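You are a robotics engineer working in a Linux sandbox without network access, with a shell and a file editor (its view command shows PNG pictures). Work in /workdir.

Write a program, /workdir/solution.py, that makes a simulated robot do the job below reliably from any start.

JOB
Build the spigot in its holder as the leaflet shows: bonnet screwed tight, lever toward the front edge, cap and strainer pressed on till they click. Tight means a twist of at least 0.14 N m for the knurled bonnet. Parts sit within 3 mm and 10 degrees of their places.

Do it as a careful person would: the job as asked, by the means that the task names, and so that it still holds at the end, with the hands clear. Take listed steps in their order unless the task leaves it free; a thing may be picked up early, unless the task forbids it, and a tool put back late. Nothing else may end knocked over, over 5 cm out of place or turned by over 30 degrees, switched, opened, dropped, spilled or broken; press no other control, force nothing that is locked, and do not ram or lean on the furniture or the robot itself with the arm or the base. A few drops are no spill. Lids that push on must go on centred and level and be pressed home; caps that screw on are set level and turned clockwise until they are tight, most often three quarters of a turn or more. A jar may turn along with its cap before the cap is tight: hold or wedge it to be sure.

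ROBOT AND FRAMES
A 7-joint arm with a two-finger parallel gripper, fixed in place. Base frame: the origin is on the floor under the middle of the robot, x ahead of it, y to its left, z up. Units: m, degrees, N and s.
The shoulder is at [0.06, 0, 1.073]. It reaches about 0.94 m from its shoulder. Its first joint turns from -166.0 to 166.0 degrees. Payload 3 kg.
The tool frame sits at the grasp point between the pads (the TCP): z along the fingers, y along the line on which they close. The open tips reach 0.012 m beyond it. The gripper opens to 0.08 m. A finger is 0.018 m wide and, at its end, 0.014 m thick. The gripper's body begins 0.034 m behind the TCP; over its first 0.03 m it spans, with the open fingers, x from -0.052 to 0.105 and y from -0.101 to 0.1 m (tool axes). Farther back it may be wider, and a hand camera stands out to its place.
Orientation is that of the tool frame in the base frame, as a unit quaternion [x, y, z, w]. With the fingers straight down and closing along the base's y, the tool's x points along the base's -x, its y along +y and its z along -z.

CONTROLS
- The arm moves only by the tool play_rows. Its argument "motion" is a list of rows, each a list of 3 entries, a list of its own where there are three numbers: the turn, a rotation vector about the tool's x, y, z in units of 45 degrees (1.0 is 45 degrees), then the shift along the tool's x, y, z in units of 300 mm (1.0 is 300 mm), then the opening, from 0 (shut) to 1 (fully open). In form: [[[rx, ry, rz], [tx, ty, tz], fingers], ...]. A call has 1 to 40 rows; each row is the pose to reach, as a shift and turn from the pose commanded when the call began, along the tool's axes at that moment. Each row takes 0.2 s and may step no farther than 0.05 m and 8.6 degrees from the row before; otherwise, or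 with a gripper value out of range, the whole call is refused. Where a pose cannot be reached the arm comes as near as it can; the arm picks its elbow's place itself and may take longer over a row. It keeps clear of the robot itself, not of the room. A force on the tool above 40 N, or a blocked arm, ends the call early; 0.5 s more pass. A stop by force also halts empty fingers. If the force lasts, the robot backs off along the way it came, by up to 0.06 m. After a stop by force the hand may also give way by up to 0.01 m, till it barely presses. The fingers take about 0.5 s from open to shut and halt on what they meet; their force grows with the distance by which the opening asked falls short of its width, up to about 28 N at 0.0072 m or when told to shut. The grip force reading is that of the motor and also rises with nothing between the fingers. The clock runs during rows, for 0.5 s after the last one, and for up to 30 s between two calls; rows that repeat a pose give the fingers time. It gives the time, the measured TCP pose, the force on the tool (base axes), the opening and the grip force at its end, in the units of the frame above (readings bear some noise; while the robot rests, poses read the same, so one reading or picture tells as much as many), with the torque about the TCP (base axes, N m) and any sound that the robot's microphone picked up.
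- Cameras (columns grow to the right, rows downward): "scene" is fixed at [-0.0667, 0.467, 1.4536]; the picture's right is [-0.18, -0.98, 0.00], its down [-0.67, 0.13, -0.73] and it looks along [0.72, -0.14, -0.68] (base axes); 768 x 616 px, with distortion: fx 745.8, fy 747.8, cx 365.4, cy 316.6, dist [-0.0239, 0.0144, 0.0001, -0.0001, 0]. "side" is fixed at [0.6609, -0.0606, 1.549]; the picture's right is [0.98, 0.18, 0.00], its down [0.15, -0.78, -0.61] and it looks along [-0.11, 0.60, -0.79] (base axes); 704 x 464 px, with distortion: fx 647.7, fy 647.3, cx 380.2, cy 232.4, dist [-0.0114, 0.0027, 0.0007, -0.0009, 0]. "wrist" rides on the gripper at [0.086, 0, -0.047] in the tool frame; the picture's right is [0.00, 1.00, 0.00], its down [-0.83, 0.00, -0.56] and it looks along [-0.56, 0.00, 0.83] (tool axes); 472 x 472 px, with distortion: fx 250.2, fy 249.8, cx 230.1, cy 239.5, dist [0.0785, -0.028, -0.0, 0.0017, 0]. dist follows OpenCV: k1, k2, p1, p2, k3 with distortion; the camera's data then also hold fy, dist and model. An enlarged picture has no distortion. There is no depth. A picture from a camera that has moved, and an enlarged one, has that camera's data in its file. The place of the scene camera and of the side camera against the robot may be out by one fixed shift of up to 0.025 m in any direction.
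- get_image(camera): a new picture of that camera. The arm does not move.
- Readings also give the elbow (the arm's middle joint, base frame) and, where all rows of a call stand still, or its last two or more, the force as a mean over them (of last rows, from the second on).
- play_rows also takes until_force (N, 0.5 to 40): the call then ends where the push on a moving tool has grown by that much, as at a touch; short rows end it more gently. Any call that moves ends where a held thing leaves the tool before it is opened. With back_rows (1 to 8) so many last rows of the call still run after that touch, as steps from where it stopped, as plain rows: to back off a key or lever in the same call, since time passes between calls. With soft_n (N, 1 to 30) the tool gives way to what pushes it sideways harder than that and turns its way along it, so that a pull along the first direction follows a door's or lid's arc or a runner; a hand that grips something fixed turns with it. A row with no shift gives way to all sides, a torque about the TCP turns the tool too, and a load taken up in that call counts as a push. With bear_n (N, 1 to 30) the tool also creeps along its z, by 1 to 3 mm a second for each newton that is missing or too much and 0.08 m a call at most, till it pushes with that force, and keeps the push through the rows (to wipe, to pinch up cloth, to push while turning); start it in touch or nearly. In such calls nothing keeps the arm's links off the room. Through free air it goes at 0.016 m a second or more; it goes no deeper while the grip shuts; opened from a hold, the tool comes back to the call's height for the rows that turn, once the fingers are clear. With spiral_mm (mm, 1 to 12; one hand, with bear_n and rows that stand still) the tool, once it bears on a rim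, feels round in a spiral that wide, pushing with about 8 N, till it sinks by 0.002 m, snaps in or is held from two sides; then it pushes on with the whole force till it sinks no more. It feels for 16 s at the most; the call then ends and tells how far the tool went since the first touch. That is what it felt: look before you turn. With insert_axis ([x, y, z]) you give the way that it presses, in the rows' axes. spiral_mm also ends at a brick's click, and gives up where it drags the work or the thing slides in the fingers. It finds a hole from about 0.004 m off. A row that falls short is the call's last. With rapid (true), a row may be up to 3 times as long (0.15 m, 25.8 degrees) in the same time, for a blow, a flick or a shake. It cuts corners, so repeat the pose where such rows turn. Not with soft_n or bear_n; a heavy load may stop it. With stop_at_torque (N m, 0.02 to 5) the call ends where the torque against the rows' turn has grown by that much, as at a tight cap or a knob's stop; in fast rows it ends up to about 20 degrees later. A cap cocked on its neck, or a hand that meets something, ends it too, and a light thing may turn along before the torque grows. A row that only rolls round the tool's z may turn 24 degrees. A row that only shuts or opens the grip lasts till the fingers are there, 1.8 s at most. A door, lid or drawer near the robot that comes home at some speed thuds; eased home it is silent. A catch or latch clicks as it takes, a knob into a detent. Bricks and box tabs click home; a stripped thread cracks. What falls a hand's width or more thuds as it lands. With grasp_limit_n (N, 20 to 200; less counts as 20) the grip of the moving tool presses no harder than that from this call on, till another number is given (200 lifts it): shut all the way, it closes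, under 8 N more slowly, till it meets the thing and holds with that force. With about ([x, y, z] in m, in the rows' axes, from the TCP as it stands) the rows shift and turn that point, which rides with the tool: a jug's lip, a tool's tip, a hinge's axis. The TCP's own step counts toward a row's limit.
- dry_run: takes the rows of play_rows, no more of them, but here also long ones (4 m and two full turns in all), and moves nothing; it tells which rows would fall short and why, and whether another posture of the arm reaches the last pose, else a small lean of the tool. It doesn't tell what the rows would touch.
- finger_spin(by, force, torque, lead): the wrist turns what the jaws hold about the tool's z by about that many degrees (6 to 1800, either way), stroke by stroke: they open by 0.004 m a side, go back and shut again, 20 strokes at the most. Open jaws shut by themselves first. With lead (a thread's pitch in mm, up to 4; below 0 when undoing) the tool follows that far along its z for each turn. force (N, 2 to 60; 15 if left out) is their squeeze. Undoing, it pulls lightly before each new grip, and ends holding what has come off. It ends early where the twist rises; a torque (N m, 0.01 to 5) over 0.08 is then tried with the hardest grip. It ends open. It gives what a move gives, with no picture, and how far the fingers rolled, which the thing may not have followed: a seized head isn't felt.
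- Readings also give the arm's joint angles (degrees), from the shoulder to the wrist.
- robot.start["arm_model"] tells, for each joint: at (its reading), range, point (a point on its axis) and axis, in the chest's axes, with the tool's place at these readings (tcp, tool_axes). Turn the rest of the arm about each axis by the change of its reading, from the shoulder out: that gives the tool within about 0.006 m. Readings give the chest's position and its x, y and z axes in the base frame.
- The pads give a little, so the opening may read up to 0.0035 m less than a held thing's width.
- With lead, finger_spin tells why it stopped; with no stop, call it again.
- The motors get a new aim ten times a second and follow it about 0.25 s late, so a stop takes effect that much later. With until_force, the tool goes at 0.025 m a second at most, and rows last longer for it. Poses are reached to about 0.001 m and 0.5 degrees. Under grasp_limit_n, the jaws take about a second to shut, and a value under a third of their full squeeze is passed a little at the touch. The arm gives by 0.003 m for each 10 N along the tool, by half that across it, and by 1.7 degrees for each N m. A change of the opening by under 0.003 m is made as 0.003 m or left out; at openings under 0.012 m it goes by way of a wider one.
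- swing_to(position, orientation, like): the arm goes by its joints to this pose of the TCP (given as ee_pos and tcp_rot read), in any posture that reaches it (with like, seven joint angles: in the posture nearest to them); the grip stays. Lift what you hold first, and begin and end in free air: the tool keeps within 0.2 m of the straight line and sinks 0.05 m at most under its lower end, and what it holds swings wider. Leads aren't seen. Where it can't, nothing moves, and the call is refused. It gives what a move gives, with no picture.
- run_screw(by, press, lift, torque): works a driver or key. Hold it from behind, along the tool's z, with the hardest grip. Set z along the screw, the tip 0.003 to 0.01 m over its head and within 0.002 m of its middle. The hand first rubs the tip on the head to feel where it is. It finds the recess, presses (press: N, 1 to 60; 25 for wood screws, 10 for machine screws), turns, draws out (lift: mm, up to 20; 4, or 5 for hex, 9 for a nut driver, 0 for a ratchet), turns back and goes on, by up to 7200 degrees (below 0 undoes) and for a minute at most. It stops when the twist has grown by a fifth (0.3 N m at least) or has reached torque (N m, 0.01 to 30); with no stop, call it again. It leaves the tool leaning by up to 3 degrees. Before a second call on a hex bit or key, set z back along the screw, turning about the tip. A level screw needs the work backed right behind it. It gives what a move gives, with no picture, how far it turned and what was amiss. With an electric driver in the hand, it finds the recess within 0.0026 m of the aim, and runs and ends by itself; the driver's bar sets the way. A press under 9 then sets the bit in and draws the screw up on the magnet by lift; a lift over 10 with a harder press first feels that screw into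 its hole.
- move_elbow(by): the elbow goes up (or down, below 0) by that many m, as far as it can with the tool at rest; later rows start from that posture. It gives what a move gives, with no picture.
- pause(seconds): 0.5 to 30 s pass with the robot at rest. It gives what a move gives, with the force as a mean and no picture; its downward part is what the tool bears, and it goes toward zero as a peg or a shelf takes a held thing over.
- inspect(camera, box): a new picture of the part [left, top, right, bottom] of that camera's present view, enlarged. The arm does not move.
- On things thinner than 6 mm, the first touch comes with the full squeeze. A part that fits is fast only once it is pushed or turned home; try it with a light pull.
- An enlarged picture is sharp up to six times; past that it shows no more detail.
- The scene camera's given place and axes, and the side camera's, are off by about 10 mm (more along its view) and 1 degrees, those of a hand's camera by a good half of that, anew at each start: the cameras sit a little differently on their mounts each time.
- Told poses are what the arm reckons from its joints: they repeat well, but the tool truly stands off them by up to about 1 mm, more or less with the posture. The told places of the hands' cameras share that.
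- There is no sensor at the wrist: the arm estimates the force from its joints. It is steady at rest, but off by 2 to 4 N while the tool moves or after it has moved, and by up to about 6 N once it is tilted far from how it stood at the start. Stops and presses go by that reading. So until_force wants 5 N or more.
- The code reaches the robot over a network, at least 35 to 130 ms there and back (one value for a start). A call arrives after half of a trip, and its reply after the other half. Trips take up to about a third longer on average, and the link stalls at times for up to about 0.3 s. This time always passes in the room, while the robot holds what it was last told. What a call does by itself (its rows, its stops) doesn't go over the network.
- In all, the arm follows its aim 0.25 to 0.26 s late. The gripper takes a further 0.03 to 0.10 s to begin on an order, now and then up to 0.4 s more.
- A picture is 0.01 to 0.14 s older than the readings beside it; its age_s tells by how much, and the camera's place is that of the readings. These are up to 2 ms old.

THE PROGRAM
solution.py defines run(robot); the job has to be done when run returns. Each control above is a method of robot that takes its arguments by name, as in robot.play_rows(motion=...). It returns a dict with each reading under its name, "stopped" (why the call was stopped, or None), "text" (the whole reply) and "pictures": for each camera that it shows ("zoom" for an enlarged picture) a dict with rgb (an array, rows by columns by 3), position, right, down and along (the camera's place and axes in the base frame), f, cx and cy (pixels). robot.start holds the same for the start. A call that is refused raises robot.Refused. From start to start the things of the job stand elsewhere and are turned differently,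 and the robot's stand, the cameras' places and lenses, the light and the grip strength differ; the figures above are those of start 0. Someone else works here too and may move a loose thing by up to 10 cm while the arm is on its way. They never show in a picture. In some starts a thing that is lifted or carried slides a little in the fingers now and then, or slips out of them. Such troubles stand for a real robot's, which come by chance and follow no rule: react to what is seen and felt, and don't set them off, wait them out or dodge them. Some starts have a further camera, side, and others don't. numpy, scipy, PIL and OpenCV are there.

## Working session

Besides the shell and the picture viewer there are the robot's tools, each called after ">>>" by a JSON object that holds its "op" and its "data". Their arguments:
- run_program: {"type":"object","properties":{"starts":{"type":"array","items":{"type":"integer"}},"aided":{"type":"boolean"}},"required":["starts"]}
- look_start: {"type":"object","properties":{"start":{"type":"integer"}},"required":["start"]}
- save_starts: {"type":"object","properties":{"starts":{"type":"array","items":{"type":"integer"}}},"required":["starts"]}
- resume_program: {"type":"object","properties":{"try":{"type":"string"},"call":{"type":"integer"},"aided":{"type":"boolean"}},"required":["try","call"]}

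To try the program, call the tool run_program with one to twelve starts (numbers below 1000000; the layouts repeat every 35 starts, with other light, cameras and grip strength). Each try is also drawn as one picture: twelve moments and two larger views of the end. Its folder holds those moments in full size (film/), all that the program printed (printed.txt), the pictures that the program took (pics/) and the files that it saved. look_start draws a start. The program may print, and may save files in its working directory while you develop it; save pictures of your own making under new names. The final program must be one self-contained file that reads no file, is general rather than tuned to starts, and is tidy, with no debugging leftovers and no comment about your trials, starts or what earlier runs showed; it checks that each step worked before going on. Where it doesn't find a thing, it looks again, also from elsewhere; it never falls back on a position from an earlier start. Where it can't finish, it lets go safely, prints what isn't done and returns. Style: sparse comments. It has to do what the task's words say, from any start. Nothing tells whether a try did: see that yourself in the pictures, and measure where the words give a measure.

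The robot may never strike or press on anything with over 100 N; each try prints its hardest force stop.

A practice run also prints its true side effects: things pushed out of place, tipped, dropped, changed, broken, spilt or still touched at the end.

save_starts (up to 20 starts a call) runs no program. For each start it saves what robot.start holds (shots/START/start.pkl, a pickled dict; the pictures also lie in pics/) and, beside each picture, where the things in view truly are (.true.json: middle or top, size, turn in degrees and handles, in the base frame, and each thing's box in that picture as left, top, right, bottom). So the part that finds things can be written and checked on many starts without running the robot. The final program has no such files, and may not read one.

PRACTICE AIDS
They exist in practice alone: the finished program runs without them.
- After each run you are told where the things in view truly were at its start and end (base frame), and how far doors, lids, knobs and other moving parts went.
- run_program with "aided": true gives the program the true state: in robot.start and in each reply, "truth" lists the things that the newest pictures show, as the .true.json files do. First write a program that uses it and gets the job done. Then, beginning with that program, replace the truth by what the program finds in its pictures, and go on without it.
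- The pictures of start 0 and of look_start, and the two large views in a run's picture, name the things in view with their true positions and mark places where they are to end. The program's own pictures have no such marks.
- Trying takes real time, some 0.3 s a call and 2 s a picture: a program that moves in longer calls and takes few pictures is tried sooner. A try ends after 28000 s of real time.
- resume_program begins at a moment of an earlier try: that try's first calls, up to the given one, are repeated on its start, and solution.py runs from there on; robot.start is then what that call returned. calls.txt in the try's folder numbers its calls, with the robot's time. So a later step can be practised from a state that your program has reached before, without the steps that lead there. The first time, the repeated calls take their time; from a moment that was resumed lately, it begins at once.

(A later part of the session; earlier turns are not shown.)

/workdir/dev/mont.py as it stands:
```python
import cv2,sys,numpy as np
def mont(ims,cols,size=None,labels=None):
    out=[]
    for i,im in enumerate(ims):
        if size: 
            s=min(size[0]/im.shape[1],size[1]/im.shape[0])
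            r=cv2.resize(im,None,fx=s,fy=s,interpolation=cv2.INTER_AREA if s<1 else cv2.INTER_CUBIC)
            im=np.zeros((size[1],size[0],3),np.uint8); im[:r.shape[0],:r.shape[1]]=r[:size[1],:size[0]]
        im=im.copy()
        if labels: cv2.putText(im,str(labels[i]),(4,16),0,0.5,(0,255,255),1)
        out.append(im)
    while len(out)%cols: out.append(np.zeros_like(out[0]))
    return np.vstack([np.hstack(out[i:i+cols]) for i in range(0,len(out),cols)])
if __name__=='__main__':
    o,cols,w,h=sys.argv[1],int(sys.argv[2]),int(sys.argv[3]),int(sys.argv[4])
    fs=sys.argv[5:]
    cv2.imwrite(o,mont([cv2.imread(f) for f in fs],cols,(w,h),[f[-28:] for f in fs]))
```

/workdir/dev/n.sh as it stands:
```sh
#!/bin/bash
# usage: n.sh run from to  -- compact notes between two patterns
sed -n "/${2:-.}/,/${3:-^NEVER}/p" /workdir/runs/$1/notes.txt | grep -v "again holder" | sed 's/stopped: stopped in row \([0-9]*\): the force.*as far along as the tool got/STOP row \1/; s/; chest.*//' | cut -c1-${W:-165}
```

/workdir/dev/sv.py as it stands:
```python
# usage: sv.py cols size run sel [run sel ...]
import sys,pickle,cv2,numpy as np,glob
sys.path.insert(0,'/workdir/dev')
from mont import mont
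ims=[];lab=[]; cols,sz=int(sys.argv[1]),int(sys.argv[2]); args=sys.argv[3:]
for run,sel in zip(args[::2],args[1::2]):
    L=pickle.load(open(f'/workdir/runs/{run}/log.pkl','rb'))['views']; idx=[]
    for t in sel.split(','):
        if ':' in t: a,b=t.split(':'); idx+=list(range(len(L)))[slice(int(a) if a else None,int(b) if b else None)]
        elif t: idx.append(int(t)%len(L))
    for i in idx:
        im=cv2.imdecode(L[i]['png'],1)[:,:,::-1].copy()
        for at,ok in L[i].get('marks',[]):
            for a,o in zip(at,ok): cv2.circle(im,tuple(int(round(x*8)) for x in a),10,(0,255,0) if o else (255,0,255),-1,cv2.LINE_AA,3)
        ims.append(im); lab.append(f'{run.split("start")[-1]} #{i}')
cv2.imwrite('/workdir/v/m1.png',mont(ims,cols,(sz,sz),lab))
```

>>> {"op": "run_program", "data": {"starts": [0,1,2,4]}}

```text
start 0: the program ran to its end; ended at 418 s after 299 calls; force stops 0; side effects: none; picture: runs/034_start0/film.png
truly, at the start (base frame, m): spigot body middle [0.444, 0.559, 0.758], turned 1.0 degrees; valve liner middle [0.666, 0.426, 0.755], turned 46.0 degrees; valve core middle [0.471, 0.409, 0.773], turned 50.0 degrees; stem seal middle [0.716, 0.389, 0.755], turned -30.0 degrees; spigot lever middle [0.52, 0.323, 0.746], turned -6.0 degrees; shank gasket middle [0.688, 0.341, 0.762], turned -120.0 degrees; knurled bonnet middle [0.524, 0.61, 0.75], turned -38.0 degrees; stem cap middle [0.528, 0.395, 0.748], turned -14.0 degrees; mesh strainer middle [0.663, 0.289, 0.757], turned 136.0 degrees
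truly, at the end (base frame, m): spigot body middle [0.595, 0.473, 0.792], turned -45.0 degrees; valve liner middle [0.595, 0.474, 0.794], turned 135.0 degrees; valve core middle [0.595, 0.474, 0.811], turned -47.0 degrees; stem seal middle [0.594, 0.474, 0.811], turned 20.0 degrees; spigot lever middle [0.52, 0.323, 0.746], turned -6.0 degrees; shank gasket middle [0.688, 0.341, 0.762], turned -120.0 degrees; knurled bonnet middle [0.594, 0.474, 0.812], turned -34.0 degrees; stem cap middle [0.528, 0.395, 0.748], turned -14.0 degrees; mesh strainer middle [0.663, 0.289, 0.757], turned 136.0 degrees; gift bottle middle [0.31, 0.631, 0.812], turned -70.0 degrees; gift bottle middle [0.37, 0.691, 0.812], turned -45.0 degrees; gift bottle middle [0.43, 0.751, 0.812], turned -20.0 degrees; carrying handle middle [0.163, 0.722, 0.761], turned 45.0 degrees; carrier base middle [0.247, 0.806, 0.746], turned -45.0 degrees; handle rest middle [0.163, 0.721, 0.749], turned -45.0 degrees; spigot leaflet middle [0.768, 0.691, 0.873], turned -31.0 degrees
FAILED Unfinished("the bonnet can't be reached")

start 1: the program ran to its end; ended at 416 s after 324 calls; force stops 2, the hardest at 45 N; side effects: spigot lever is still touched; picture: runs/034_start1/film.png
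truly, at the start (base frame, m): spigot body middle [0.653, 0.496, 0.758], turned -120.0 degrees; valve liner middle [0.29, 0.452, 0.755], turned 67.0 degrees; valve core middle [0.29, 0.674, 0.773], turned 54.0 degrees; stem seal middle [0.566, 0.662, 0.755], turned -12.0 degrees; spigot lever middle [0.382, 0.438, 0.746], turned -75.0 degrees; shank gasket middle [0.555, 0.608, 0.762], turned -102.0 degrees; knurled bonnet middle [0.326, 0.524, 0.75], turned -165.0 degrees; stem cap middle [0.506, 0.473, 0.748], turned 111.0 degrees; mesh strainer middle [0.548, 0.551, 0.757], turned 155.0 degrees
truly, at the end (base frame, m): spigot body middle [0.435, 0.555, 0.792], turned -1.0 degrees; valve liner middle [0.434, 0.556, 0.793], turned -2.0 degrees; valve core middle [0.434, 0.556, 0.811], turned -68.0 degrees; stem seal middle [0.434, 0.556, 0.811], turned -72.0 degrees; spigot lever middle [0.432, 0.536, 0.941], turned -6.0 degrees; shank gasket middle [0.555, 0.608, 0.762], turned -102.0 degrees; knurled bonnet middle [0.435, 0.555, 0.812], turned -86.0 degrees; stem cap middle [0.506, 0.473, 0.748], turned 111.0 degrees; mesh strainer middle [0.548, 0.551, 0.757], turned 155.0 degrees; parts rest middle [0.555, 0.607, 0.748], turned -12.0 degrees; gift bottle middle [0.123, 0.55, 0.812], turned 0.0 degrees; spigot leaflet middle [0.434, 0.869, 0.873], turned 8.0 degrees; gift bottle middle [0.123, 0.465, 0.812], turned -25.0 degrees; gift bottle middle [0.123, 0.635, 0.812], turned 25.0 degrees
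FAILED Unfinished('there is no room to set the lever down')

start 2: the program ran to its end; ended at 676 s after 484 calls; force stops 1, the hardest at 42 N; side effects: none; picture: runs/034_start2/film.png
truly, at the start (base frame, m): spigot body middle [0.212, 0.398, 0.758], turned 177.0 degrees; valve liner middle [0.323, 0.348, 0.755], turned -68.0 degrees; valve core middle [0.438, 0.357, 0.773], turned 102.0 degrees; stem seal middle [0.564, 0.528, 0.755], turned -37.0 degrees; spigot lever middle [0.439, 0.286, 0.746], turned 69.0 degrees; shank gasket middle [0.531, 0.484, 0.762], turned -127.0 degrees; knurled bonnet middle [0.37, 0.575, 0.75], turned -139.0 degrees; stem cap middle [0.522, 0.362, 0.748], turned -2.0 degrees; mesh strainer middle [0.5, 0.436, 0.757], turned 129.0 degrees; parts rest middle [0.53, 0.483, 0.748], turned -37.0 degrees; gift bottle middle [0.073, 0.45, 0.812], turned 0.0 degrees; gift bottle middle [0.073, 0.365, 0.812], turned -25.0 degrees; gift bottle middle [0.073, 0.535, 0.812], turned 25.0 degrees; spigot leaflet middle [0.334, 0.773, 0.873], turned -6.0 degrees
truly, at the end (base frame, m): spigot body middle [0.383, 0.455, 0.792], turned 1.0 degrees; valve liner middle [0.383, 0.455, 0.793], turned -91.0 degrees; valve core middle [0.383, 0.455, 0.811], turned 177.0 degrees; stem seal middle [0.383, 0.456, 0.811], turned -108.0 degrees; spigot lever middle [0.382, 0.434, 0.829], turned -3.0 degrees; shank gasket middle [0.441, 0.456, 0.792], turned 166.0 degrees; knurled bonnet middle [0.383, 0.455, 0.812], turned 175.0 degrees; stem cap middle [0.383, 0.455, 0.843], turned 18.0 degrees; mesh strainer middle [0.5, 0.436, 0.757], turned 126.0 degrees; parts rest middle [0.531, 0.484, 0.748], turned -37.0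 degrees; spigot leaflet middle [0.334, 0.773, 0.873], turned -6.0 degrees; mint infuser middle [0.845, 0.455, 0.763], turned 0.0 degrees; ginger infuser middle [0.845, 0.545, 0.763], turned 0.0 degrees; berry infuser middle [0.845, 0.365, 0.763], turned 0.0 degrees; gift bottle middle [0.073, 0.45, 0.812], turned 0.0 degrees; gift bottle middle [0.073, 0.535, 0.812], turned 25.0 degrees
FAILED Refused('row 1 steps farther than a row can; nothing moved')

start 4: the program crashed; ended at 71 s after 42 calls; force stops 0; side effects: spigot seal is still touched; picture: runs/034_start4/film.png
truly, at the start (base frame, m): spigot body middle [0.597, 0.11, 0.758], turned 135.0 degrees; valve liner middle [0.656, 0.196, 0.755], turned -154.0 degrees; valve core middle [0.698, 0.318, 0.773], turned -46.0 degrees; stem seal middle [0.94, 0.046, 0.755], turned -54.0 degrees; spigot lever middle [0.75, -0.047, 0.746], turned 36.0 degrees; shank gasket middle [0.896, 0.013, 0.762], turned -144.0 degrees; knurled bonnet middle [0.701, 0.233, 0.75], turned -36.0 degrees; stem cap middle [0.746, -0.137, 0.748], turned -35.0 degrees; mesh strainer middle [0.853, -0.024, 0.757], turned 113.0 degrees
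truly, at the end (base frame, m): spigot body middle [0.597, 0.11, 0.758], turned 135.0 degrees; valve liner middle [0.656, 0.196, 0.755], turned -154.0 degrees; valve core middle [0.698, 0.318, 0.773], turned -46.0 degrees; stem seal middle [0.94, 0.046, 0.781], turned -54.0 degrees; spigot lever middle [0.75, -0.047, 0.746], turned 36.0 degrees; shank gasket middle [0.896, 0.013, 0.762], turned -144.0 degrees; knurled bonnet middle [0.701, 0.233, 0.75], turned -36.0 degrees; stem cap middle [0.746, -0.137, 0.748], turned -35.0 degrees; mesh strainer middle [0.853, -0.024, 0.757], turned 139.0 degrees; parts rest middle [0.895, 0.013, 0.748], turned -54.0 degrees; ginger infuser middle [1.16, -0.177, 0.763], turned -45.0 degrees; spigot leaflet middle [0.957, 0.367, 0.873], turned -53.0 degrees; mint infuser middle [1.096, -0.24, 0.763], turned -45.0 degrees; berry infuser middle [1.032, -0.304, 0.763], turned -45.0 degrees; trial jar middle [1.221, -0.238, 0.787], turned -45.0 degrees; trial jar middle [1.158, -0.302, 0.787], turned -45.0 degrees
FAILED ValueError('The truth value of an empty array is ambiguous. Use `array.size > 0` to check that an array is not empty.')
Traceback (most recent call last):
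  File "solution.py", line 1826, in run
    job.withdraw()
    ~~~~~~~~~~~~^^
  File "solution.py", line 1752, in withdraw
    self.set_down()
    ~~~~~~~~~~~~~^^
  File "solution.py", line 1485, in set_down
    T, before = self.planner.leave(name, self.held, self.width), self.held
                ~~~~~~~~~~~~~~~~~~^^^^^^^^^^^^^^^^^^^^^^^^^^^^^
  File "solution.py", line 1151, in leave
    return None if best in (None, []) else rests[best]
                   ^^^^^^^^^^^^^^^^^^
ValueError: The truth value of an empty array is ambiguous. Use `array.size > 0` to check that an array is not empty.
```

```bash
cd /workdir; for s in 0 1 2 4; do echo "== $s"; grep -E "AGAIN|FAILED|hemmed|END|heard|body off|lever yaw" runs/034_start$s/notes.txt | cut -c1-150; done
```

```text
== 0
c287 AGAIN the bonnet is not on its base
c298 FAILED Traceback (most recent call last):
c299 END cpu 65 real 472
== 1
c323 FAILED Traceback (most recent call last):
c324 END cpu 54 real 470
== 2
c264 lever yaw -66.73 core -65.16
c279 lever yaw -0.43 core 0.84
c315    heard snap in play_rows
c482 FAILED Traceback (most recent call last):
c483 END cpu 98 real 671
== 4
c32 hemmed in seal
c42 FAILED Traceback (most recent call last):
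c42 END cpu 32 real 88
```

```bash
cd /workdir; dev/n.sh 034_start0 "DONE body" "DONE liner" | grep -v "in hand\|lies"; dev/n.sh 034_start0 "bonnet inserted" | head -30; echo; dev/n.sh 034_start1 "bonnet inserted" | grep -v "lies" | head -70
```

```text
c52 DONE body
c52 liner plan lean 0 roll 18 G [-0.0 0.0 28.0 | z 0.000 -0.000 -1.000 yaw 150.0] 26.00
c54 liner plan lean 0 roll 18 G [-0.0 0.0 28.0 | z 0.000 -0.000 -1.000 yaw 150.0] 26.00
c61 liner deliver lean 1 roll -64 drop 17.5
c65    again body [0.03 0.08 -0.00 | -0.0 0.0 -0.1] 0.76 #37
c69    STOP row 9 [1.2, -2.3, 1.7]
c70 liner inserted [-0.38 -0.46 25.30 | 0.5 0.1 0.4] [1.2, -2.3, 1.7] False
c74    again body [-0.09 0.03 -0.00 | -0.0 0.0 0.1] 0.74 #41
c75 liner on base [-0.2 0.8 24.7 | z 0.005 0.005 1.000 yaw -179.4] 0.81 #42
c75 liner press lean 0 roll -34
c78    again body [-0.04 -0.09 -0.00 | -0.0 0.0 0.0] 0.69 #44
c80    push -26.9 lag -0.3 [0.6, -0.2, 0.5] [0.6, -0.1, 24.1] False
c81    push -24.1 lag 1.5 [-0.4, -1.5, 4.2] [1.0, -0.1, 23.4] False
c82    push -23.4 lag 4.0 [-1.3, -2.5, 7.4] [1.1, 0.0, 23.4] False
c83    push -23.4 lag 6.3 [-0.3, -2.0, 12.0] [0.9, -0.1, 23.2] False
c84    push -23.2 lag 8.4 [-0.9, -3.0, 14.6] [0.8, -0.2, 22.8] False
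c85    push -22.8 lag 9.4 [-1.2, -2.8, 16.3] [0.5, 0.0, 21.3] False
c86    push -21.3 lag 10.5 [-0.7, -3.4, 18.3] [0.6, 0.0, 19.9] False
c87    push -19.9 lag 10.9 [0.8, -1.2, 18.0] [0.3, -0.3, 17.8] False
c88    push -17.8 lag 10.7 [1.2, -1.0, 17.7] [0.3, -0.2, 15.1] False
c89    push -15.1 lag 10.3 [0.0, -1.3, 17.8] [0.4, -0.3, 12.2] False
c90    push -12.2 lag 10.0 [0.1, -2.2, 16.7] [0.5, 0.0, 9.4] False
c91    push -9.4 lag 10.2 [-2.5, -2.7, 18.1] [0.7, 0.1, 7.1] False
c92    push -7.1 lag 9.9 [-1.4, -3.9, 17.5] [0.7, 0.1, 4.3] False
c93    push -4.3 lag 11.0 [-2.0, -4.0, 18.6] [0.5, 0.1, 2.9] False
c94    push -2.9 lag 11.1 [-0.8, -2.1, 19.0] [0.6, 0.1, 0.5] False
c95    push -0.5 lag 13.5 [-4.6, -4.0, 24.2] [0.6, 0.1, 0.4] False
c96    push -0.4 lag 16.0 [-3.6, -4.7, 27.4] [0.6, 0.1, 0.4] False
c100    again body [0.04 0.16 -0.00 | 0.0 0.0 0.1] 0.72 #46
c101 liner on base [-0.2 0.6 1.5 | z -0.001 -0.002 1.000 yaw -179.4] 0.78 #47
c101 liner press lean 10 roll -46
c104    again body [-0.04 -0.04 -0.00 | 0.0 0.0 -0.1] 0.71 #49
c106    push -5.3 lag -0.3 [0.0, 0.0, 0.1] [-0.1, 0.4, 2.5] False
c107    push -2.5 lag -0.2 [1.3, -0.3, -0.6] [0.5, 0.2, 0.1] False
c108    push -0.1 lag 1.2 [1.1, -0.4, 1.7] [0.5, 0.4, -1.0] False
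c112    again body [-0.21 0.01 -0.00 | -0.0 -0.0 0.2] 0.72 #51
c113 liner on base [-0.4 0.6 1.6 | z 0.001 -0.003 1.000 yaw -179.4] 0.76 #52
c113 liner press lean 10 roll -46
c116    again body [-0.01 0.01 0.00 | -0.0 0.0 -0.0] 0.73 #54
c118    push -4.8 lag -0.6 [0.0, 0.1, -0.2] [0.6, 0.4, 1.7] False
c119    push -1.7 lag -0.3 [0.4, -0.4, 0.4] [0.7, 0.4, -0.5] False
c120    push 0.5 lag 1.5 [0.9, -1.1, 3.7] [0.9, 0.2, -1.2] False
c124    again body [-0.28 -0.17 -0.00 | -0.0 -0.0 0.3] 0.71 #56
c125 liner on base [-0.3 0.7 1.5 | z -0.000 -0.002 1.000 yaw -179.4] 0.76 #57
c125 liner press lean 10 roll -47
c128    again body [-0.01 0.08 -0.00 | -0.0 -0.0 0.0] 0.71 #59
c130    push -4.8 lag 0.1 [0.5, -0.1, 0.2] [0.5, 0.2, 2.4] False
c131    push -2.4 lag 0.1 [1.5, -0.5, -0.6] [0.5, 0.0, -0.1] False
c132    push 0.1 lag 1.5 [0.6, -1.4, 2.4] [0.6, 0.1, -1.2] False
c136    again body [-0.49 -0.05 -0.00 | -0.0 -0.0 0.2] 0.70 #61
c137 liner on base [-0.3 0.7 1.6 | z 0.001 -0.004 1.000 yaw -179.4] 0.77 #62
c137 liner press lean 10 roll -47
c140    again body [-0.05 -0.01 -0.00 | 0.0 0.0 -0.0] 0.72 #64
c142    push -5.4 lag -0.2 [-0.4, -0.1, 0.1] [0.5, -0.3, 2.7] False
c143    push -2.7 lag -0.3 [0.6, 0.0, 0.7] [0.6, -0.2, 0.1] False
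c144    push -0.1 lag 1.0 [-0.3, -0.5, 3.0] [0.8, -0.2, -1.1] False
c148    again body [-0.84 -0.23 -0.00 | -0.0 -0.0 0.3] 0.70 #66
c149 liner on base [-0.4 0.6 1.6 | z -0.003 -0.005 1.000 yaw -179.4] 0.75 #67
c149 DONE liner
c260 bonnet inserted [-0.04 -0.57 6.01 | -0.3 -0.2 0.3] [1.0, -4.7, 0.5] False
c264    again body [0.15 -0.36 -0.00 | -0.0 -0.0 0.0] 0.79 #115
c265 bonnet on base [-0.1 0.1 5.7 | z -0.000 -0.002 0.999 yaw 50.2] 0.83 #116
c268    again body [-0.13 0.07 -0.00 | -0.0 -0.0 0.0] 0.78 #118
c270    spin None 720.00 6 [593.2 472.8 824.6 | z -0.003 0.003 -1.000 yaw -94.6] [0.3068, 0.1519, 1.2231]
c271    spin the twist at the wrist rose to the torque asked for 390.00 5 [594.4 471.6 822.9 | z -0.003 -0.000 -1.000 yaw -75.0] 1]
c274    again body [-0.30 -0.02 0.00 | -0.0 -0.0 0.0] 0.39 #120
c275 bonnet on base [0.4 0.1 -0.6 | z -0.005 0.004 0.986 yaw 49.6] 0.09 #121
c278    again body [0.05 -0.10 0.00 | 0.0 0.0 -0.2] 0.52 #123
c279 bonnet on base [-0.0 -0.2 1.7 | z -0.001 -0.016 0.958 yaw 48.3] 0.19 #124
c282    again body [0.93 -0.04 -0.00 | -0.0 -0.0 0.4] 0.39 #126
c283 bonnet on base [0.1 -0.0 1.1 | z -0.001 -0.038 0.874 yaw 43.7] 0.08 #127
c286    again body [0.13 -0.03 0.00 | -0.0 -0.0 0.4] 0.48 #129
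c287 bonnet on base [-0.0 -0.3 2.0 | z -0.001 -0.084 0.663 yaw 27.7] 0.00 #130
c287 AGAIN the bonnet is not on its base
c291 spot [69.7 -5.1 -0.3 | z -0.001 -0.001 0.996 yaw 44.6] bonnet 0.23 #132
c292 spot [35.3 -212.5 -0.0 | z -0.001 -0.001 0.996 yaw 44.6] bonnet 0.28 #133
c293 spot [49.7 14.7 -0.3 | z -0.001 -0.001 0.996 yaw 44.6] bonnet 0.30 #134
c294 spot [65.1 -207.6 -0.0 | z -0.001 -0.001 0.996 yaw 44.6] bonnet 0.19 #135
c295 spot [95.0 -217.5 0.0 | z -0.001 -0.001 0.996 yaw 44.6] bonnet 0.27 #136
c296 spot [49.8 -24.8 -0.3 | z -0.001 -0.001 0.996 yaw 44.6] bonnet 0.52 #137
c298 FAILED Traceback (most recent call last):
  File "solution.py", line 1821, in run
    job.build()
    ~~~~~~~~~^^
  File "solution.py", line 1744, in build
    self.persist(self.fit, name)
    ~~~~~~~~~~~~^^^^^^^^^^^^^^^^
  File "solution.py", line 1721, in persist
    return step(*arguments)

c261 bonnet inserted [1.55 0.36 12.46 | -1.7 -5.9 -0.2] [0.8, 2.1, -0.3] False
c263 in hand [-0.3 -1.6 15.8 | z 0.004 0.202 -0.980 yaw -119.8] 0.77 change [0.4, -0.4, 0.1] [3.2, 1.1, 0.1] open 43.20 44.60 #114
c263 bonnet deliver lean 11 roll -75 drop 6.0
c265 in hand [-0.1 -1.6 15.7 | z 0.003 0.205 -0.979 yaw -119.8] 0.75 change [0.1, -0.0, -0.1] [0.2, 0.1, 0.0] open 43.20 45.30 #115
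c267    again body [-0.01 -0.27 -0.00 | -0.0 0.0 0.2] 0.65 #117
c269 in hand [-0.1 -1.6 15.7 | z 0.003 0.205 -0.979 yaw -119.8] 0.79 change [-0.0, 0.0, 0.0] [-0.0, 0.0, -0.0] open 43.20 45.20 #118
c272 in hand [-0.2 -1.5 15.9 | z 0.003 0.197 -0.981 yaw -119.8] 0.78 change [-0.0, 0.1, 0.2] [-0.5, 0.0, -0.0] open 42.90 44.70 #119
c272 bonnet inserted [-0.07 0.57 5.79 | 0.0 0.3 -0.2] [0.0, 1.7, 2.0] False
c276    again body [-0.13 -0.07 -0.00 | -0.0 0.0 0.2] 0.73 #121
c277 bonnet on base [0.0 -0.0 6.1 | z 0.007 0.006 0.996 yaw 70.0] 0.84 #122
c280    again body [0.13 -0.00 0.00 | 0.0 -0.0 -0.4] 0.67 #124
c282    spin None 720.00 6 [434.1 555.9 825.2 | z 0.010 0.018 -1.000 yaw -80.7] on: [0.0001, -0.0, 1.0729]
c283    spin the twist at the wrist rose to the torque asked for 302.00 4 [434.0 556.5 823.9 | z 0.008 0.013 -1.000 yaw 163.9] , 1.0, 0.0], [0.0, 0.0, 1.0]]; stops s
c286    again body [0.75 0.26 0.00 | -0.0 0.0 0.1] 0.46 #126
c287 bonnet on base [-0.1 0.7 0.4 | z -0.008 0.004 0.958 yaw 73.2] 0.65 #127
c288 core after bonnet [-1.0 -0.3 38.3 | z -0.002 -0.002 0.978 yaw -14.3] 0.30 [2.3, 2.2, 2.7, 2.1, 1.3, 1.3, 1.0, 1.0, 0.8, 1.8, 2.1, 1.5, 2.9, 3.0, 3.0, 2.0, 1.8, 
c288 DONE bonnet
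c288 lever plan lean 10 roll 42 G [-0.0 -23.6 15.0 | z 0.000 0.174 -0.985 yaw -90.0] 12
c290 lever plan lean 0 roll 39 G [-0.0 -23.0 13.6 | z 0.000 0.000 -1.000 yaw -90.0] 12
c297 in hand [-22.7 0.3 13.6 | z 0.005 -0.003 -1.000 yaw -90.0] 0.55 change [-0.3, -0.0, -0.1] [-0.1, -0.3, -0.1] open 11.00 45.10 #131
c297 lever deliver lean 0 roll -22 drop 0.0
c299 in hand [-22.9 0.4 13.8 | z 0.007 -0.003 -1.000 yaw -90.1] 0.52 change [-0.3, 0.1, 0.2] [-0.0, -0.1, -0.1] open 11.00 45.20 #132
c301    again body [0.56 0.09 0.00 | 0.0 -0.0 -0.3] 0.43 #134
c302    again core [0.00 0.00 0.00 | -0.0 -0.0 -0.0] 0.00 #135
c304 in hand [-22.8 0.4 13.7 | z 0.011 -0.003 -1.000 yaw -90.1] 0.51 change [0.2, 0.0, -0.1] [0.0, -0.2, 0.0] open 11.00 45.10 #136
c308    STOP row 5 [0.2, -0.9, 0.5]
c309 in hand [-22.8 0.4 13.7 | z 0.009 -0.002 -1.000 yaw -90.2] 0.45 change [-0.0, 0.0, 0.0] [0.0, 0.1, -0.0] open 11.00 45.00 #137
c309 lever inserted [0.20 1.00 14.50 | 0.0 -0.5 2.9] [0.2, -0.9, 0.5] False
c311 in hand [-22.9 0.4 13.8 | z 0.010 -0.002 -1.000 yaw -90.2] 0.52 change [-0.1, 0.0, 0.1] [0.0, -0.0, -0.0] open 11.00 45.50 #138
c311 lever deliver lean 1 roll -25 drop 3.0
c313 in hand [-22.7 0.3 13.7 | z 0.010 -0.001 -1.000 yaw -90.1] 0.47 change [0.2, -0.0, -0.1] [0.0, 0.0, 0.1] open 11.00 45.10 #139
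c315    again body [-0.26 0.69 0.01 | 0.0 -0.0 -0.2] 0.49 #141
c316    again core [0.00 0.00 0.00 | 0.0 -0.0 0.0] 0.00 #142
c318 in hand [-22.2 0.1 12.8 | z 0.027 -0.000 -1.000 yaw -89.8] 0.56 change [0.5, -0.2, -0.9] [0.0, -1.0, 0.3] open 11.00 44.80 #143
c319    stopped: stopped in row 3: the force on the tool passed its limit at 43 N (the readings are from after the stop); the commanded pose is now the measured one 
c320    STOP row 3 [0.5, -0.4, 0.0]
c321 in hand [-23.5 -0.1 9.2 | z 0.184 -0.003 -0.984 yaw -89.6] 0.52 change [-1.2, -0.3, -3.6] [-0.1, -9.0, 0.3] open 11.30 45.40 #144
c321 lever inserted [4.53 0.84 18.57 | 8.5 -0.3 6.6] [0.5, -0.4, 0.0] False
c323 in hand [-23.3 -0.2 9.2 | z 0.177 -0.004 -0.985 yaw -89.6] 0.70 change [0.2, -0.0, -0.0] [-0.1, 0.4, 0.0] open 11.30 44.60 #145
c323 lever set down at None
c323 FAILED Traceback (most recent call last):
  File "solution.py", line 1821, in run
    job.build()
    ~~~~~~~~~^^
  File "solution.py", line 1744, in build
    self.persist(self.fit, name)
    ~~~~~~~~~~~~^^^^^^^^^^^^^^^^
  File "solution.py", line 1721, in persist
    return step(*arguments)
  File "solution.py", line 1706, in fit
    self.insert()
    ~~~~~~~~~~~^^
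  File "solution.py", line 1561, in insert
    self.set_down()
    ~~~~~~~~~~~~~^^
  File "solution.py", line 1494, in set_down
    raise Unfinished(f"there is no room to set the {name} down")
<run_path>.Unfinished: there is no room to set the lever down

c323 lever set down at None
c324 END cpu 54 real 470
```

```bash
cd /workdir; for r in 014 015 016; do echo == $r; grep -E "press|truth" runs/${r}_start0/printed.txt | cut -c1-200 | tail -12; grep -n "press\|grip\|asked" runs/${r}_start0/solution.py | tail -8 | cut -c1-220; done
```

```text
== 014
  30 p3    truth valve liner [0.595, 0.474, 0.808] 135.00 3 [0.792, 0.823]
653:    def grip(self, opening):
654:        self.asked = np.clip(opening, 0, 80)
1038:        arm.asked = part.width + 12
1053:        arm.grip(0)
1054:        note('grip', arm.opening, arm.reply['grasp_force'], arm.force, 'expected', held)
1094:        arm.grip(part.width + 8)
1105:        _pk.dump(dict(poses=self.poses, he=self.arm.eye_error, level=self.room.level, held=getattr(self, 'held', None), asked=self.arm.asked), open(f'state_{tag}.pkl', 'wb'))
1110:        self.poses.update(d['poses']); self.arm.eye_error = d['he']; self.room.level = d['level']; self.held = d['held']; self.arm.asked = d['asked']
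== 015
  22 p1    truth valve liner [0.595, 0.474, 0.808] 135.00 3 [0.792, 0.823]
  22 p1    truth valve liner [0.595, 0.474, 0.808] 135.00 3 [0.792, 0.824]
  23 p1    truth valve liner [0.595, 0.474, 0.808] 135.00 3 [0.792, 0.823]
  25 p1    truth valve liner [0.595, 0.475, 0.807] 135.00 2 [0.792, 0.823]
  26 p1    truth valve liner [0.595, 0.475, 0.806] 135.00 0 [0.791, 0.821]
  27 p1    truth valve liner [0.595, 0.475, 0.804] 135.00 0 [0.788, 0.819]
  28 p1    truth valve liner [0.595, 0.475, 0.801] 135.00 0 [0.786, 0.816]
  29 p1    truth valve liner [0.595, 0.475, 0.797] 135.00 0 [0.782, 0.812]
  31 p1    truth valve liner [0.595, 0.475, 0.795] 135.00 0 [0.78, 0.81]
  33 p1    truth valve liner [0.595, 0.475, 0.795] 135.00 0 [0.78, 0.81]
  35 p2    truth spigot body [0.595, 0.474, 0.792] -45.00 0 [0.774, 0.81]
  35 p2    truth valve liner [0.595, 0.475, 0.795] 135.00 0 [0.78, 0.81]
1038:        arm.asked = part.width + 12
1053:        arm.grip(0)
1054:        note('grip', arm.opening, arm.reply['grasp_force'], arm.force, 'expected', held)
1094:        arm.grip(part.width + 8)
1105:        _pk.dump(dict(poses=self.poses, he=self.arm.eye_error, level=self.room.level, held=getattr(self, 'held', None), asked=self.arm.asked), open(f'state_{tag}.pkl', 'wb'))
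1110:        self.poses.update(d['poses']); self.arm.eye_error = d['he']; self.room.level = d['level']; self.held = d['held']; self.arm.asked = d['asked']
1145:        arm.grip(0)
1152:        arm.move(shift(z=45) @ top); arm.grip(60)
== 016
  19 p3 core lies [471.09 408.70 739.67 | z 0.000 0.000 1.000 yaw 50.7] 0.75 vs truth [-0.17 -0.26 0.12 | 0.00 0.00 0.71]
  49 p10    truth valve core [0.595, 0.474, 0.811] 135.00 0 [0.778, 0.844]
653:    def grip(self, opening):
654:        self.asked = np.clip(opening, 0, 80)
1038:        arm.asked = part.width + 12
1053:        arm.grip(0)
1054:        note('grip', arm.opening, arm.reply['grasp_force'], arm.force, 'expected', held)
1094:        arm.grip(part.width + 8)
1105:        _pk.dump(dict(poses=self.poses, he=self.arm.eye_error, level=self.room.level, held=getattr(self, 'held', None), asked=self.arm.asked), open(f'state_{tag}.pkl', 'wb'))
1110:        self.poses.update(d['poses']); self.arm.eye_error = d['he']; self.room.level = d['level']; self.held = d['held']; self.arm.asked = d['asked']
```

```bash
cd /workdir; dev/n.sh 034_start2 "DONE cap" | grep -v "lies\|again" | head -60; dev/n.sh 034_start2 "bonnet inserted" "DONE lever" | grep -v "lies\|again\|in hand"
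```

```text
c320 DONE cap
c320 gasket plan lean 10 roll -94 G [-8.2 0.0 1.4 | z 0.985 0.000 -0.174 yaw 180.0] 31.80
c322 gasket plan lean 10 roll -94 G [-8.2 0.0 1.4 | z 0.985 0.000 -0.174 yaw 180.0] 31.80
c329 in hand [-0.6 -0.1 9.0 | z -0.984 -0.002 -0.178 yaw 179.8] 0.83 change [-0.3, 0.1, 0.7] [-0.0, 0.4, -0.1] open 29.60 3.70 #147
c329 gasket deliver lean 11 roll 47 drop 19.0
c332 in hand [-0.5 -0.1 8.9 | z -0.982 -0.002 -0.188 yaw 179.7] 0.71 change [0.1, -0.0, -0.1] [-0.0, -0.6, 0.0] open 29.60 3.70 #148
c336 in hand [-0.6 -0.1 9.0 | z -0.983 -0.002 -0.184 yaw 179.6] 0.71 change [-0.0, -0.0, 0.0] [-0.0, 0.3, -0.0] open 29.60 3.90 #151
c340    STOP row 8 [1.8, 0.3, -0.6]
c341 in hand [-10.0 1.7 17.3 | z -0.858 -0.031 -0.513 yaw 180.0] 0.18 change [-9.4, 1.8, 8.3] [-0.5, -20.3, 1.6] open 30.90 39.90 #152
c341 gasket inserted [-0.30 -0.59 30.17 | -0.1 0.4 -0.6] [1.8, 0.3, -0.6] False
c343 in hand [-0.1 -0.0 8.3 | z -0.900 -0.016 -0.437 yaw 179.4] 0.63 change [0.5, 0.1, -0.7] [-0.4, -15.3, 0.7] open 30.80 39.90 #153
c343 gasket deliver lean 29 roll 43 drop 19.0
c345 in hand [0.2 -0.0 8.0 | z -0.898 -0.016 -0.441 yaw 179.4] 0.72 change [0.3, 0.0, -0.2] [0.0, -0.2, -0.1] open 30.80 39.30 #154
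c349 in hand [0.4 -0.0 7.9 | z -0.898 -0.017 -0.441 yaw 179.4] 0.72 change [0.2, 0.0, -0.1] [-0.0, -0.0, 0.0] open 30.80 40.20 #157
c354 in hand [0.4 -0.0 7.9 | z -0.896 -0.015 -0.444 yaw 179.3] 0.67 change [-0.0, -0.0, -0.0] [0.0, -0.2, -0.1] open 30.80 39.00 #158
c354 gasket inserted [-0.63 -0.61 25.37 | -0.0 3.3 -1.7] [3.2, -3.7, -0.5] False
c360 gasket on base [0.08 0.44 26.47 | -0.5 2.0 -2.4] 0.24 #161
c365 gasket on base [0.06 0.46 26.51 | -0.4 1.8 -2.6] 0.55 #164
c365 gasket press lean 21 roll 44
c371    push -34.7 lag 0.4 [1.5, -2.4, -0.5] [34.7, 0.8, 0.5] False
c372    push -37.1 lag 0.4 [0.0, -2.5, -0.9] [36.9, 1.2, 0.1] False
c373    push -39.4 lag -0.2 [1.5, -2.0, -1.8] [38.8, 1.4, 0.1] False
c374    push -41.5 lag 0.1 [-0.6, -1.7, -0.3] [41.8, 1.3, 0.4] False
c375    push -44.7 lag 0.2 [0.1, -2.1, -0.8] [45.1, 1.4, 0.3] False
c376    push -48.2 lag -0.1 [0.6, -2.4, -1.7] [48.4, 1.3, 0.5] False
c377    push -51.7 lag -0.1 [1.0, -2.3, -1.1] [52.5, 1.1, 0.3] False
c378    push -56.1 lag -0.0 [1.2, -1.7, -0.9] [57.2, 1.9, 0.1] False
c379    push -61.1 lag 0.1 [0.2, -2.2, -1.9] [62.6, 1.8, 0.6] False
c380    push -66.9 lag 0.2 [-0.3, -2.3, 0.5] [68.7, 1.9, -0.2] False
c381    push -73.4 lag -0.6 [0.0, -2.2, -0.6] [74.9, 1.7, -0.2] False
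c382    push -80.0 lag 0.3 [-0.9, -1.7, -0.6] [83.5, 2.4, 0.1] False
c383    push -89.2 lag 0.2 [-0.7, -2.3, -1.6] [92.3, 2.6, 0.2] False
c384    push -98.6 lag -0.4 [-0.2, -2.8, -1.6] [102.0, 2.4, -0.6] False
c385    push -108.9 lag -0.6 [0.4, -1.3, -0.2] [113.3, 2.8, -0.1] False
c386    push -121.0 lag -0.1 [-0.8, -1.1, -0.5] [126.9, 3.4, 0.8] False
c387    push -135.5 lag -0.7 [-0.5, -2.4, -0.9] [141.3, 3.6, 0.6] False
c388    push -150.9 lag -0.1 [-0.5, -1.7, -0.1] [158.9, 3.7, 0.0] False
c389    push -169.7 lag 0.1 [0.2, -2.6, -0.4] [178.5, 5.3, 0.3] False
c390    push -190.6 lag -0.1 [-1.0, -1.6, -0.7] [200.5, 5.1, 0.3] False
c391    push -214.1 lag -25.5 [0.4, -2.4, -1.4] [201.9, 4.8, -0.3] False
c392    push -215.6 lag -42.5 [0.0, -2.5, -1.2] [204.3, 2.5, 1.0] False
c393    push -218.1 lag -42.4 [0.2, -2.3, 0.0] [204.9, 1.1, 2.0] False
c394    push -218.7 lag -42.4 [0.0, -2.5, -1.2] [205.2, 0.8, 1.6] False
c395    push -219.0 lag -42.4 [0.5, -2.0, -1.4] [206.3, 0.1, 2.2] False
c396    push -220.1 lag -42.5 [1.3, -1.4, -2.3] [206.2, -0.0, 1.5] False
c397    push -220.0 lag -42.5 [0.3, -1.9, -1.7] [207.0, -0.6, 0.7] False
c398    push -220.9 lag -42.5 [0.3, -2.1, -1.6] [207.0, -0.5, 0.9] False
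c399    push -220.9 lag -42.5 [0.1, -1.5, -0.1] [207.5, -1.0, 1.8] False
c400    push -221.4 lag -42.5 [0.3, -1.1, -0.6] [208.5, -1.2, 2.4] False
c401    push -222.5 lag -42.5 [0.2, -1.1, -0.7] [208.4, -1.3, 2.1] False
c402    push -222.3 lag -42.5 [-0.3, -1.8, -0.4] [208.7, -1.9, 1.9] False
c403    push -222.6 lag -42.5 [0.0, -1.6, -0.6] [209.6, -2.5, 1.9] False
c404    push -223.6 lag -42.5 [-0.2, -1.6, -0.6] [209.5, -2.5, 1.7] False
c405    push -223.5 lag -42.6 [0.4, -2.2, -0.8] [210.3, -3.9, 1.9] False
c406    push -224.3 lag -42.6 [0.9, -2.1, -0.7] [210.8, -4.2, 1.9] False
c407    push -224.8 lag -42.6 [0.9, -2.0, -0.7] [210.7, -4.2, 1.8] False
c408    push -224.7 lag -42.6 [0.7, -2.7, -0.4] [211.4, -5.2, 2.1] False
c409    push -225.4 lag -42.6 [-0.4, -1.7, -0.1] [212.6, -5.3, 2.2] False
c410    push -226.7 lag -42.7 [0.4, -2.1, -1.0] [213.1, -6.6, 2.0] False
c416 gasket on base [0.03 0.41 26.91 | -0.4 1.1 -4.5] 0.23 #169
c210 bonnet inserted [-1.33 1.71 11.98 | 7.5 6.3 0.1] [1.3, -0.3, -1.3] False
c212 bonnet deliver lean 10 roll -38 drop 6.0
c221 bonnet inserted [-0.38 0.14 6.03 | -0.1 -0.1 0.1] [1.7, -1.3, -0.8] False
c226 bonnet on base [-0.0 0.1 5.8 | z 0.001 -0.002 1.000 yaw -40.2] 0.80 #101
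c231    spin None 720.00 5 [384.6 455.6 823.7 | z -0.005 0.004 -1.000 yaw 98.3] n: [-0.0001, -0.0, 1.0729]
c232    spin the twist at the wrist rose to the torque asked for 312.00 4 [385.4 455.6 821.8 | z 0.005 0.005 -1.000 yaw 158.8] , 1.0, 0.0], [0.0, 0.0, 1.0]]; stops s
c236 bonnet on base [-0.1 0.1 0.3 | z 0.001 0.001 1.000 yaw -40.2] 0.80 #106
c237 core after bonnet [-0.2 0.0 37.9 | z 0.002 0.001 1.000 yaw -63.6] 0.78 [5.9, 5.7, 5.9, 7.0, 7.8, 7.4, 5.5, 5.1, 5.0, 4.9, 5.2, 5.5, 5.0, 4.8, 5.0, 5.7, 6.3, 5.8
c237 DONE bonnet
c237 lever plan lean 0 roll -120 G [-0.0 -0.0 13.6 | z 0.000 0.000 -1.000 yaw -90.0] 19.90
c240 lever plan lean 0 roll -120 G [-0.0 -0.0 13.6 | z 0.000 0.000 -1.000 yaw -90.0] 19.90
c247 lever deliver lean 0 roll 28 drop 0.0
c258 lever inserted [0.19 0.11 0.34 | 0.3 0.0 -0.0] [1.1, -0.4, 1.0] False
c264 lever on base [0.32 0.14 -0.51 | -0.2 -0.2 -1.6] 0.66 #120
c264 lever yaw -66.73 core -65.16
c264 lever plan lean 0 roll 31 G [-0.0 -0.0 18.6 | z 0.000 0.000 -1.000 yaw -90.0] 19.90
c266 lever plan lean 0 roll 31 G [-0.0 -0.0 18.6 | z 0.000 0.000 -1.000 yaw -90.0] 19.90
c273    turned [1.0, 0.0, -1.1] [1.0, 14.0, 13.0]
c279 lever on base [0.07 -0.38 0.82 | 0.6 0.9 -1.3] 0.65 #126
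c279 lever yaw -0.43 core 0.84
c279 DONE lever
```

```bash
cd /workdir; python3 dev/sv.py 4 400 034_start2 147,151,152,153,157,158,161,164; sed -n '336,345p' runs/034_start2/calls.txt | cut -c1-250; for r in 02[3-9]; do :; done; grep -l -i gasket runs/02*/printed.txt
```

```text
336 495.2 s inspect
337 496.4 s play_rows
338 497.4 s play_rows
339 498.4 s play_rows
340 500.6 s play_rows
341 500.7 s inspect
342 502.7 s play_rows
343 502.8 s inspect
344 505.9 s play_rows
345 506.0 s inspect
runs/024_start0/printed.txt
runs/026_start0/printed.txt
runs/027_start0/printed.txt
runs/028_start0/printed.txt
runs/029_start0/printed.txt
```

View /workdir/v/m1.png

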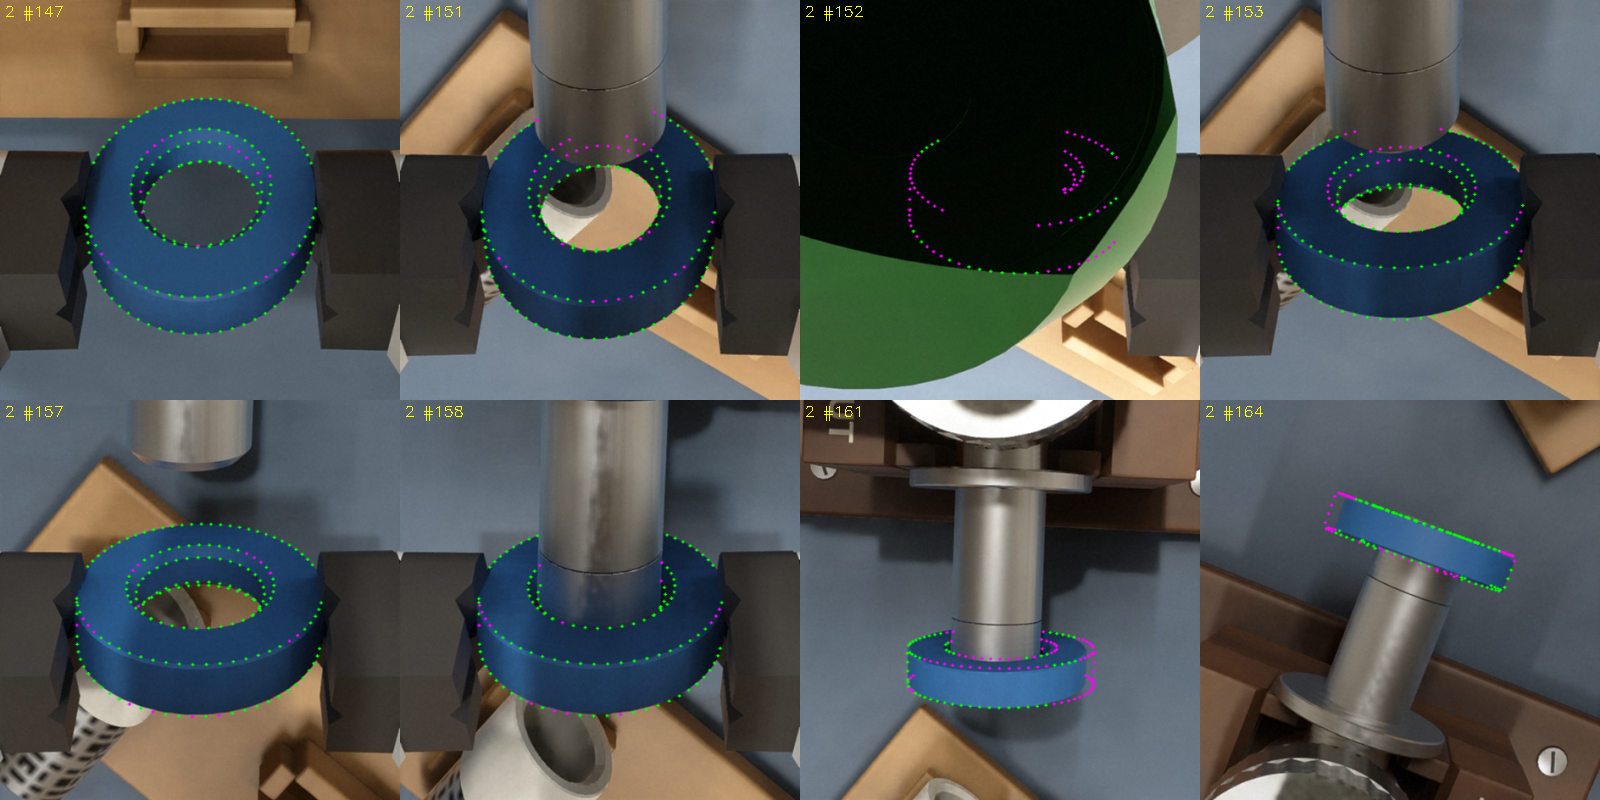

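```bash
cd /workdir; for r in 024 026 027 028; do echo == $r; grep -E "grip|probe|after|before|released" runs/${r}_start0/printed.txt | cut -c1-150 | head -16; done; python3 - <<'E'
import pickle
L=pickle.load(open('/workdir/runs/034_start2/log.pkl','rb'))['views']
print([(i,round(L[i]['opening'],1)) for i in range(143,162)])
E
```

```text
== 024
 106 p3 grip 27.20 28.00 [0.6, -2.9, -1.0] expected [9.24 -0.92 5.54 | z -0.937 -0.005 -0.349 yaw -179.5]
== 026
  10 p3 grip 23.20 27.80 [1.6, -3.6, 1.0] expected [0.27 -0.13 5.31 | z 1.000 -0.002 0.000 yaw -98.6]
  18 p7 before [0.59 0.35 38.03 | 0.08 0.18 0.00] [0.4, -3.9, 0.7]
  19 p7 probe 37.00 [0.49 -0.22 37.33 | -0.02 0.18 0.00] [0.2, -4.0, 0.9] [0.47, -0.14, 0.06] None []
  20 p7 probe 35.00 [0.59 -0.44 35.14 | -0.02 0.18 0.00] [0.4, -3.9, 0.7] [0.45, -0.16, 0.01] None []
  21 p7 probe 33.00 [0.79 -0.65 33.80 | 0.08 0.18 0.00] [1.3, -4.1, 0.7] [0.31, -0.07, -0.02] None []
  23 p7 probe 31.00 [0.49 0.33 30.96 | -0.02 0.18 0.00] [0.8, -2.7, 2.2] [0.32, -0.19, -0.06] None []
  25 p7 probe 29.00 [0.59 -0.10 29.83 | 0.08 0.18 0.00] [2.3, -3.8, 1.8] [0.3, -0.13, -0.04] None []
  26 p7 probe 27.00 [0.59 -0.59 29.62 | 0.19 0.18 0.00] [3.7, -6.1, 2.1] [0.29, -0.02, -0.03] None []
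  28 p7 probe 25.00 [0.59 -0.54 29.56 | 0.34 0.09 -0.21] [5.4, -8.9, 2.1] [0.27, -0.04, -0.05] None []
  31 p7 probe 22.00 [0.89 -1.11 29.15 | 0.44 -0.01 -0.17] [7.8, -12.9, 2.6] [0.26, 0.02, -0.04] None []
  33 p7 probe 19.00 [0.89 -1.11 28.90 | 0.70 -0.27 -0.19] [11.7, -16.1, 2.4] [0.21, -0.01, -0.09] None []
  36 p7 probe 16.00 [0.59 -1.10 28.62 | 0.75 -0.33 -0.04] [14.8, -17.3, 2.2] [0.18, -0.03, -0.13] None []
  38 p7 probe 13.00 [0.59 -1.19 28.01 | 0.85 -0.52 -0.21] [17.1, -20.9, 2.3] [0.17, -0.04, -0.15] None []
  40 p7 probe 10.00 [0.69 -1.40 25.66 | 0.95 -0.38 -0.15] [19.0, -21.8, 1.6] [0.34, 0.01, -0.18] None []
  43 p7 probe 7.00 [0.39 -0.97 22.63 | 0.70 0.18 0.01] [20.7, -22.3, 0.6] [0.7, 0.18, 0.05] None []
  46 p7 probe 4.00 [0.19 -0.97 22.49 | 0.85 0.18 0.01] [24.7, -24.6, 0.6] [0.74, 0.18, 0.1] None []
== 027
  11 p3 grip 29.20 5.50 [1.9, -3.4, 1.3] expected [-0.18 -0.48 4.92 | z 1.000 -0.005 0.004 yaw -143.7]
  18 p7 before [0.19 0.38 38.35 | 0.31 0.12 -0.06] [0.8, -3.1, 0.1]
  19 p7 probe 35.00 [0.29 0.05 35.17 | 0.31 0.12 -0.06] [1.3, -2.0, 0.1] [0.14, -0.04, -0.01] None []
  20 p7 probe 33.00 [0.29 -0.29 32.97 | 0.31 0.12 -0.06] [1.5, -1.8, 0.9] [0.22, -0.15, -0.06] None []
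  21 p7 probe 31.00 [0.29 0.22 31.07 | 0.31 0.12 -0.06] [1.7, -2.0, 0.1] [0.19, -0.13, 0.05] None []
  23 p7 probe 29.00 [0.29 -0.12 28.87 | 0.31 0.12 -0.06] [2.2, -2.4, 0.6] [0.22, -0.13, 0.06] None []
  25 p7 probe 27.00 [0.39 -0.18 26.96 | 0.31 0.12 -0.06] [2.7, -3.0, 0.5] [0.22, 0.03, 0.04] None []
  27 p7 probe 25.00 [0.49 0.33 25.48 | 0.31 0.12 -0.06] [2.7, -2.9, 0.6] [0.18, 0.14, 0.06] None []
  29 p7 probe 22.00 [0.39 0.07 21.52 | 0.26 0.12 -0.06] [2.9, -3.2, 0.6] [0.31, 0.08, 0.0] None []
  31 p7 probe 19.00 [0.48 0.02 20.02 | 0.31 0.27 0.00] [4.3, -4.2, 0.5] [0.35, 0.12, 0.02] None []
  35 p8 released [3.7, -4.1, 0.8] []
== 028
  84 p6 grip 22.00 28.00 [2.1, -1.6, -1.3] expected [-10.06 0.38 6.21 | z 1.000 -0.001 -0.016 yaw 3.8]
[(143, 0.0), (144, 0.0), (145, 39.9), (146, 39.9), (147, 29.6), (148, 29.6), (149, 29.6), (150, 29.6), (151, 29.6), (152, 30.9), (153, 30.8), (154, 30.8), (155, 30.8), (156, 30.8), (157, 30.8), (158, 30.8), (159, 39.8), (160, 39.8), (161, 39.8)]
```

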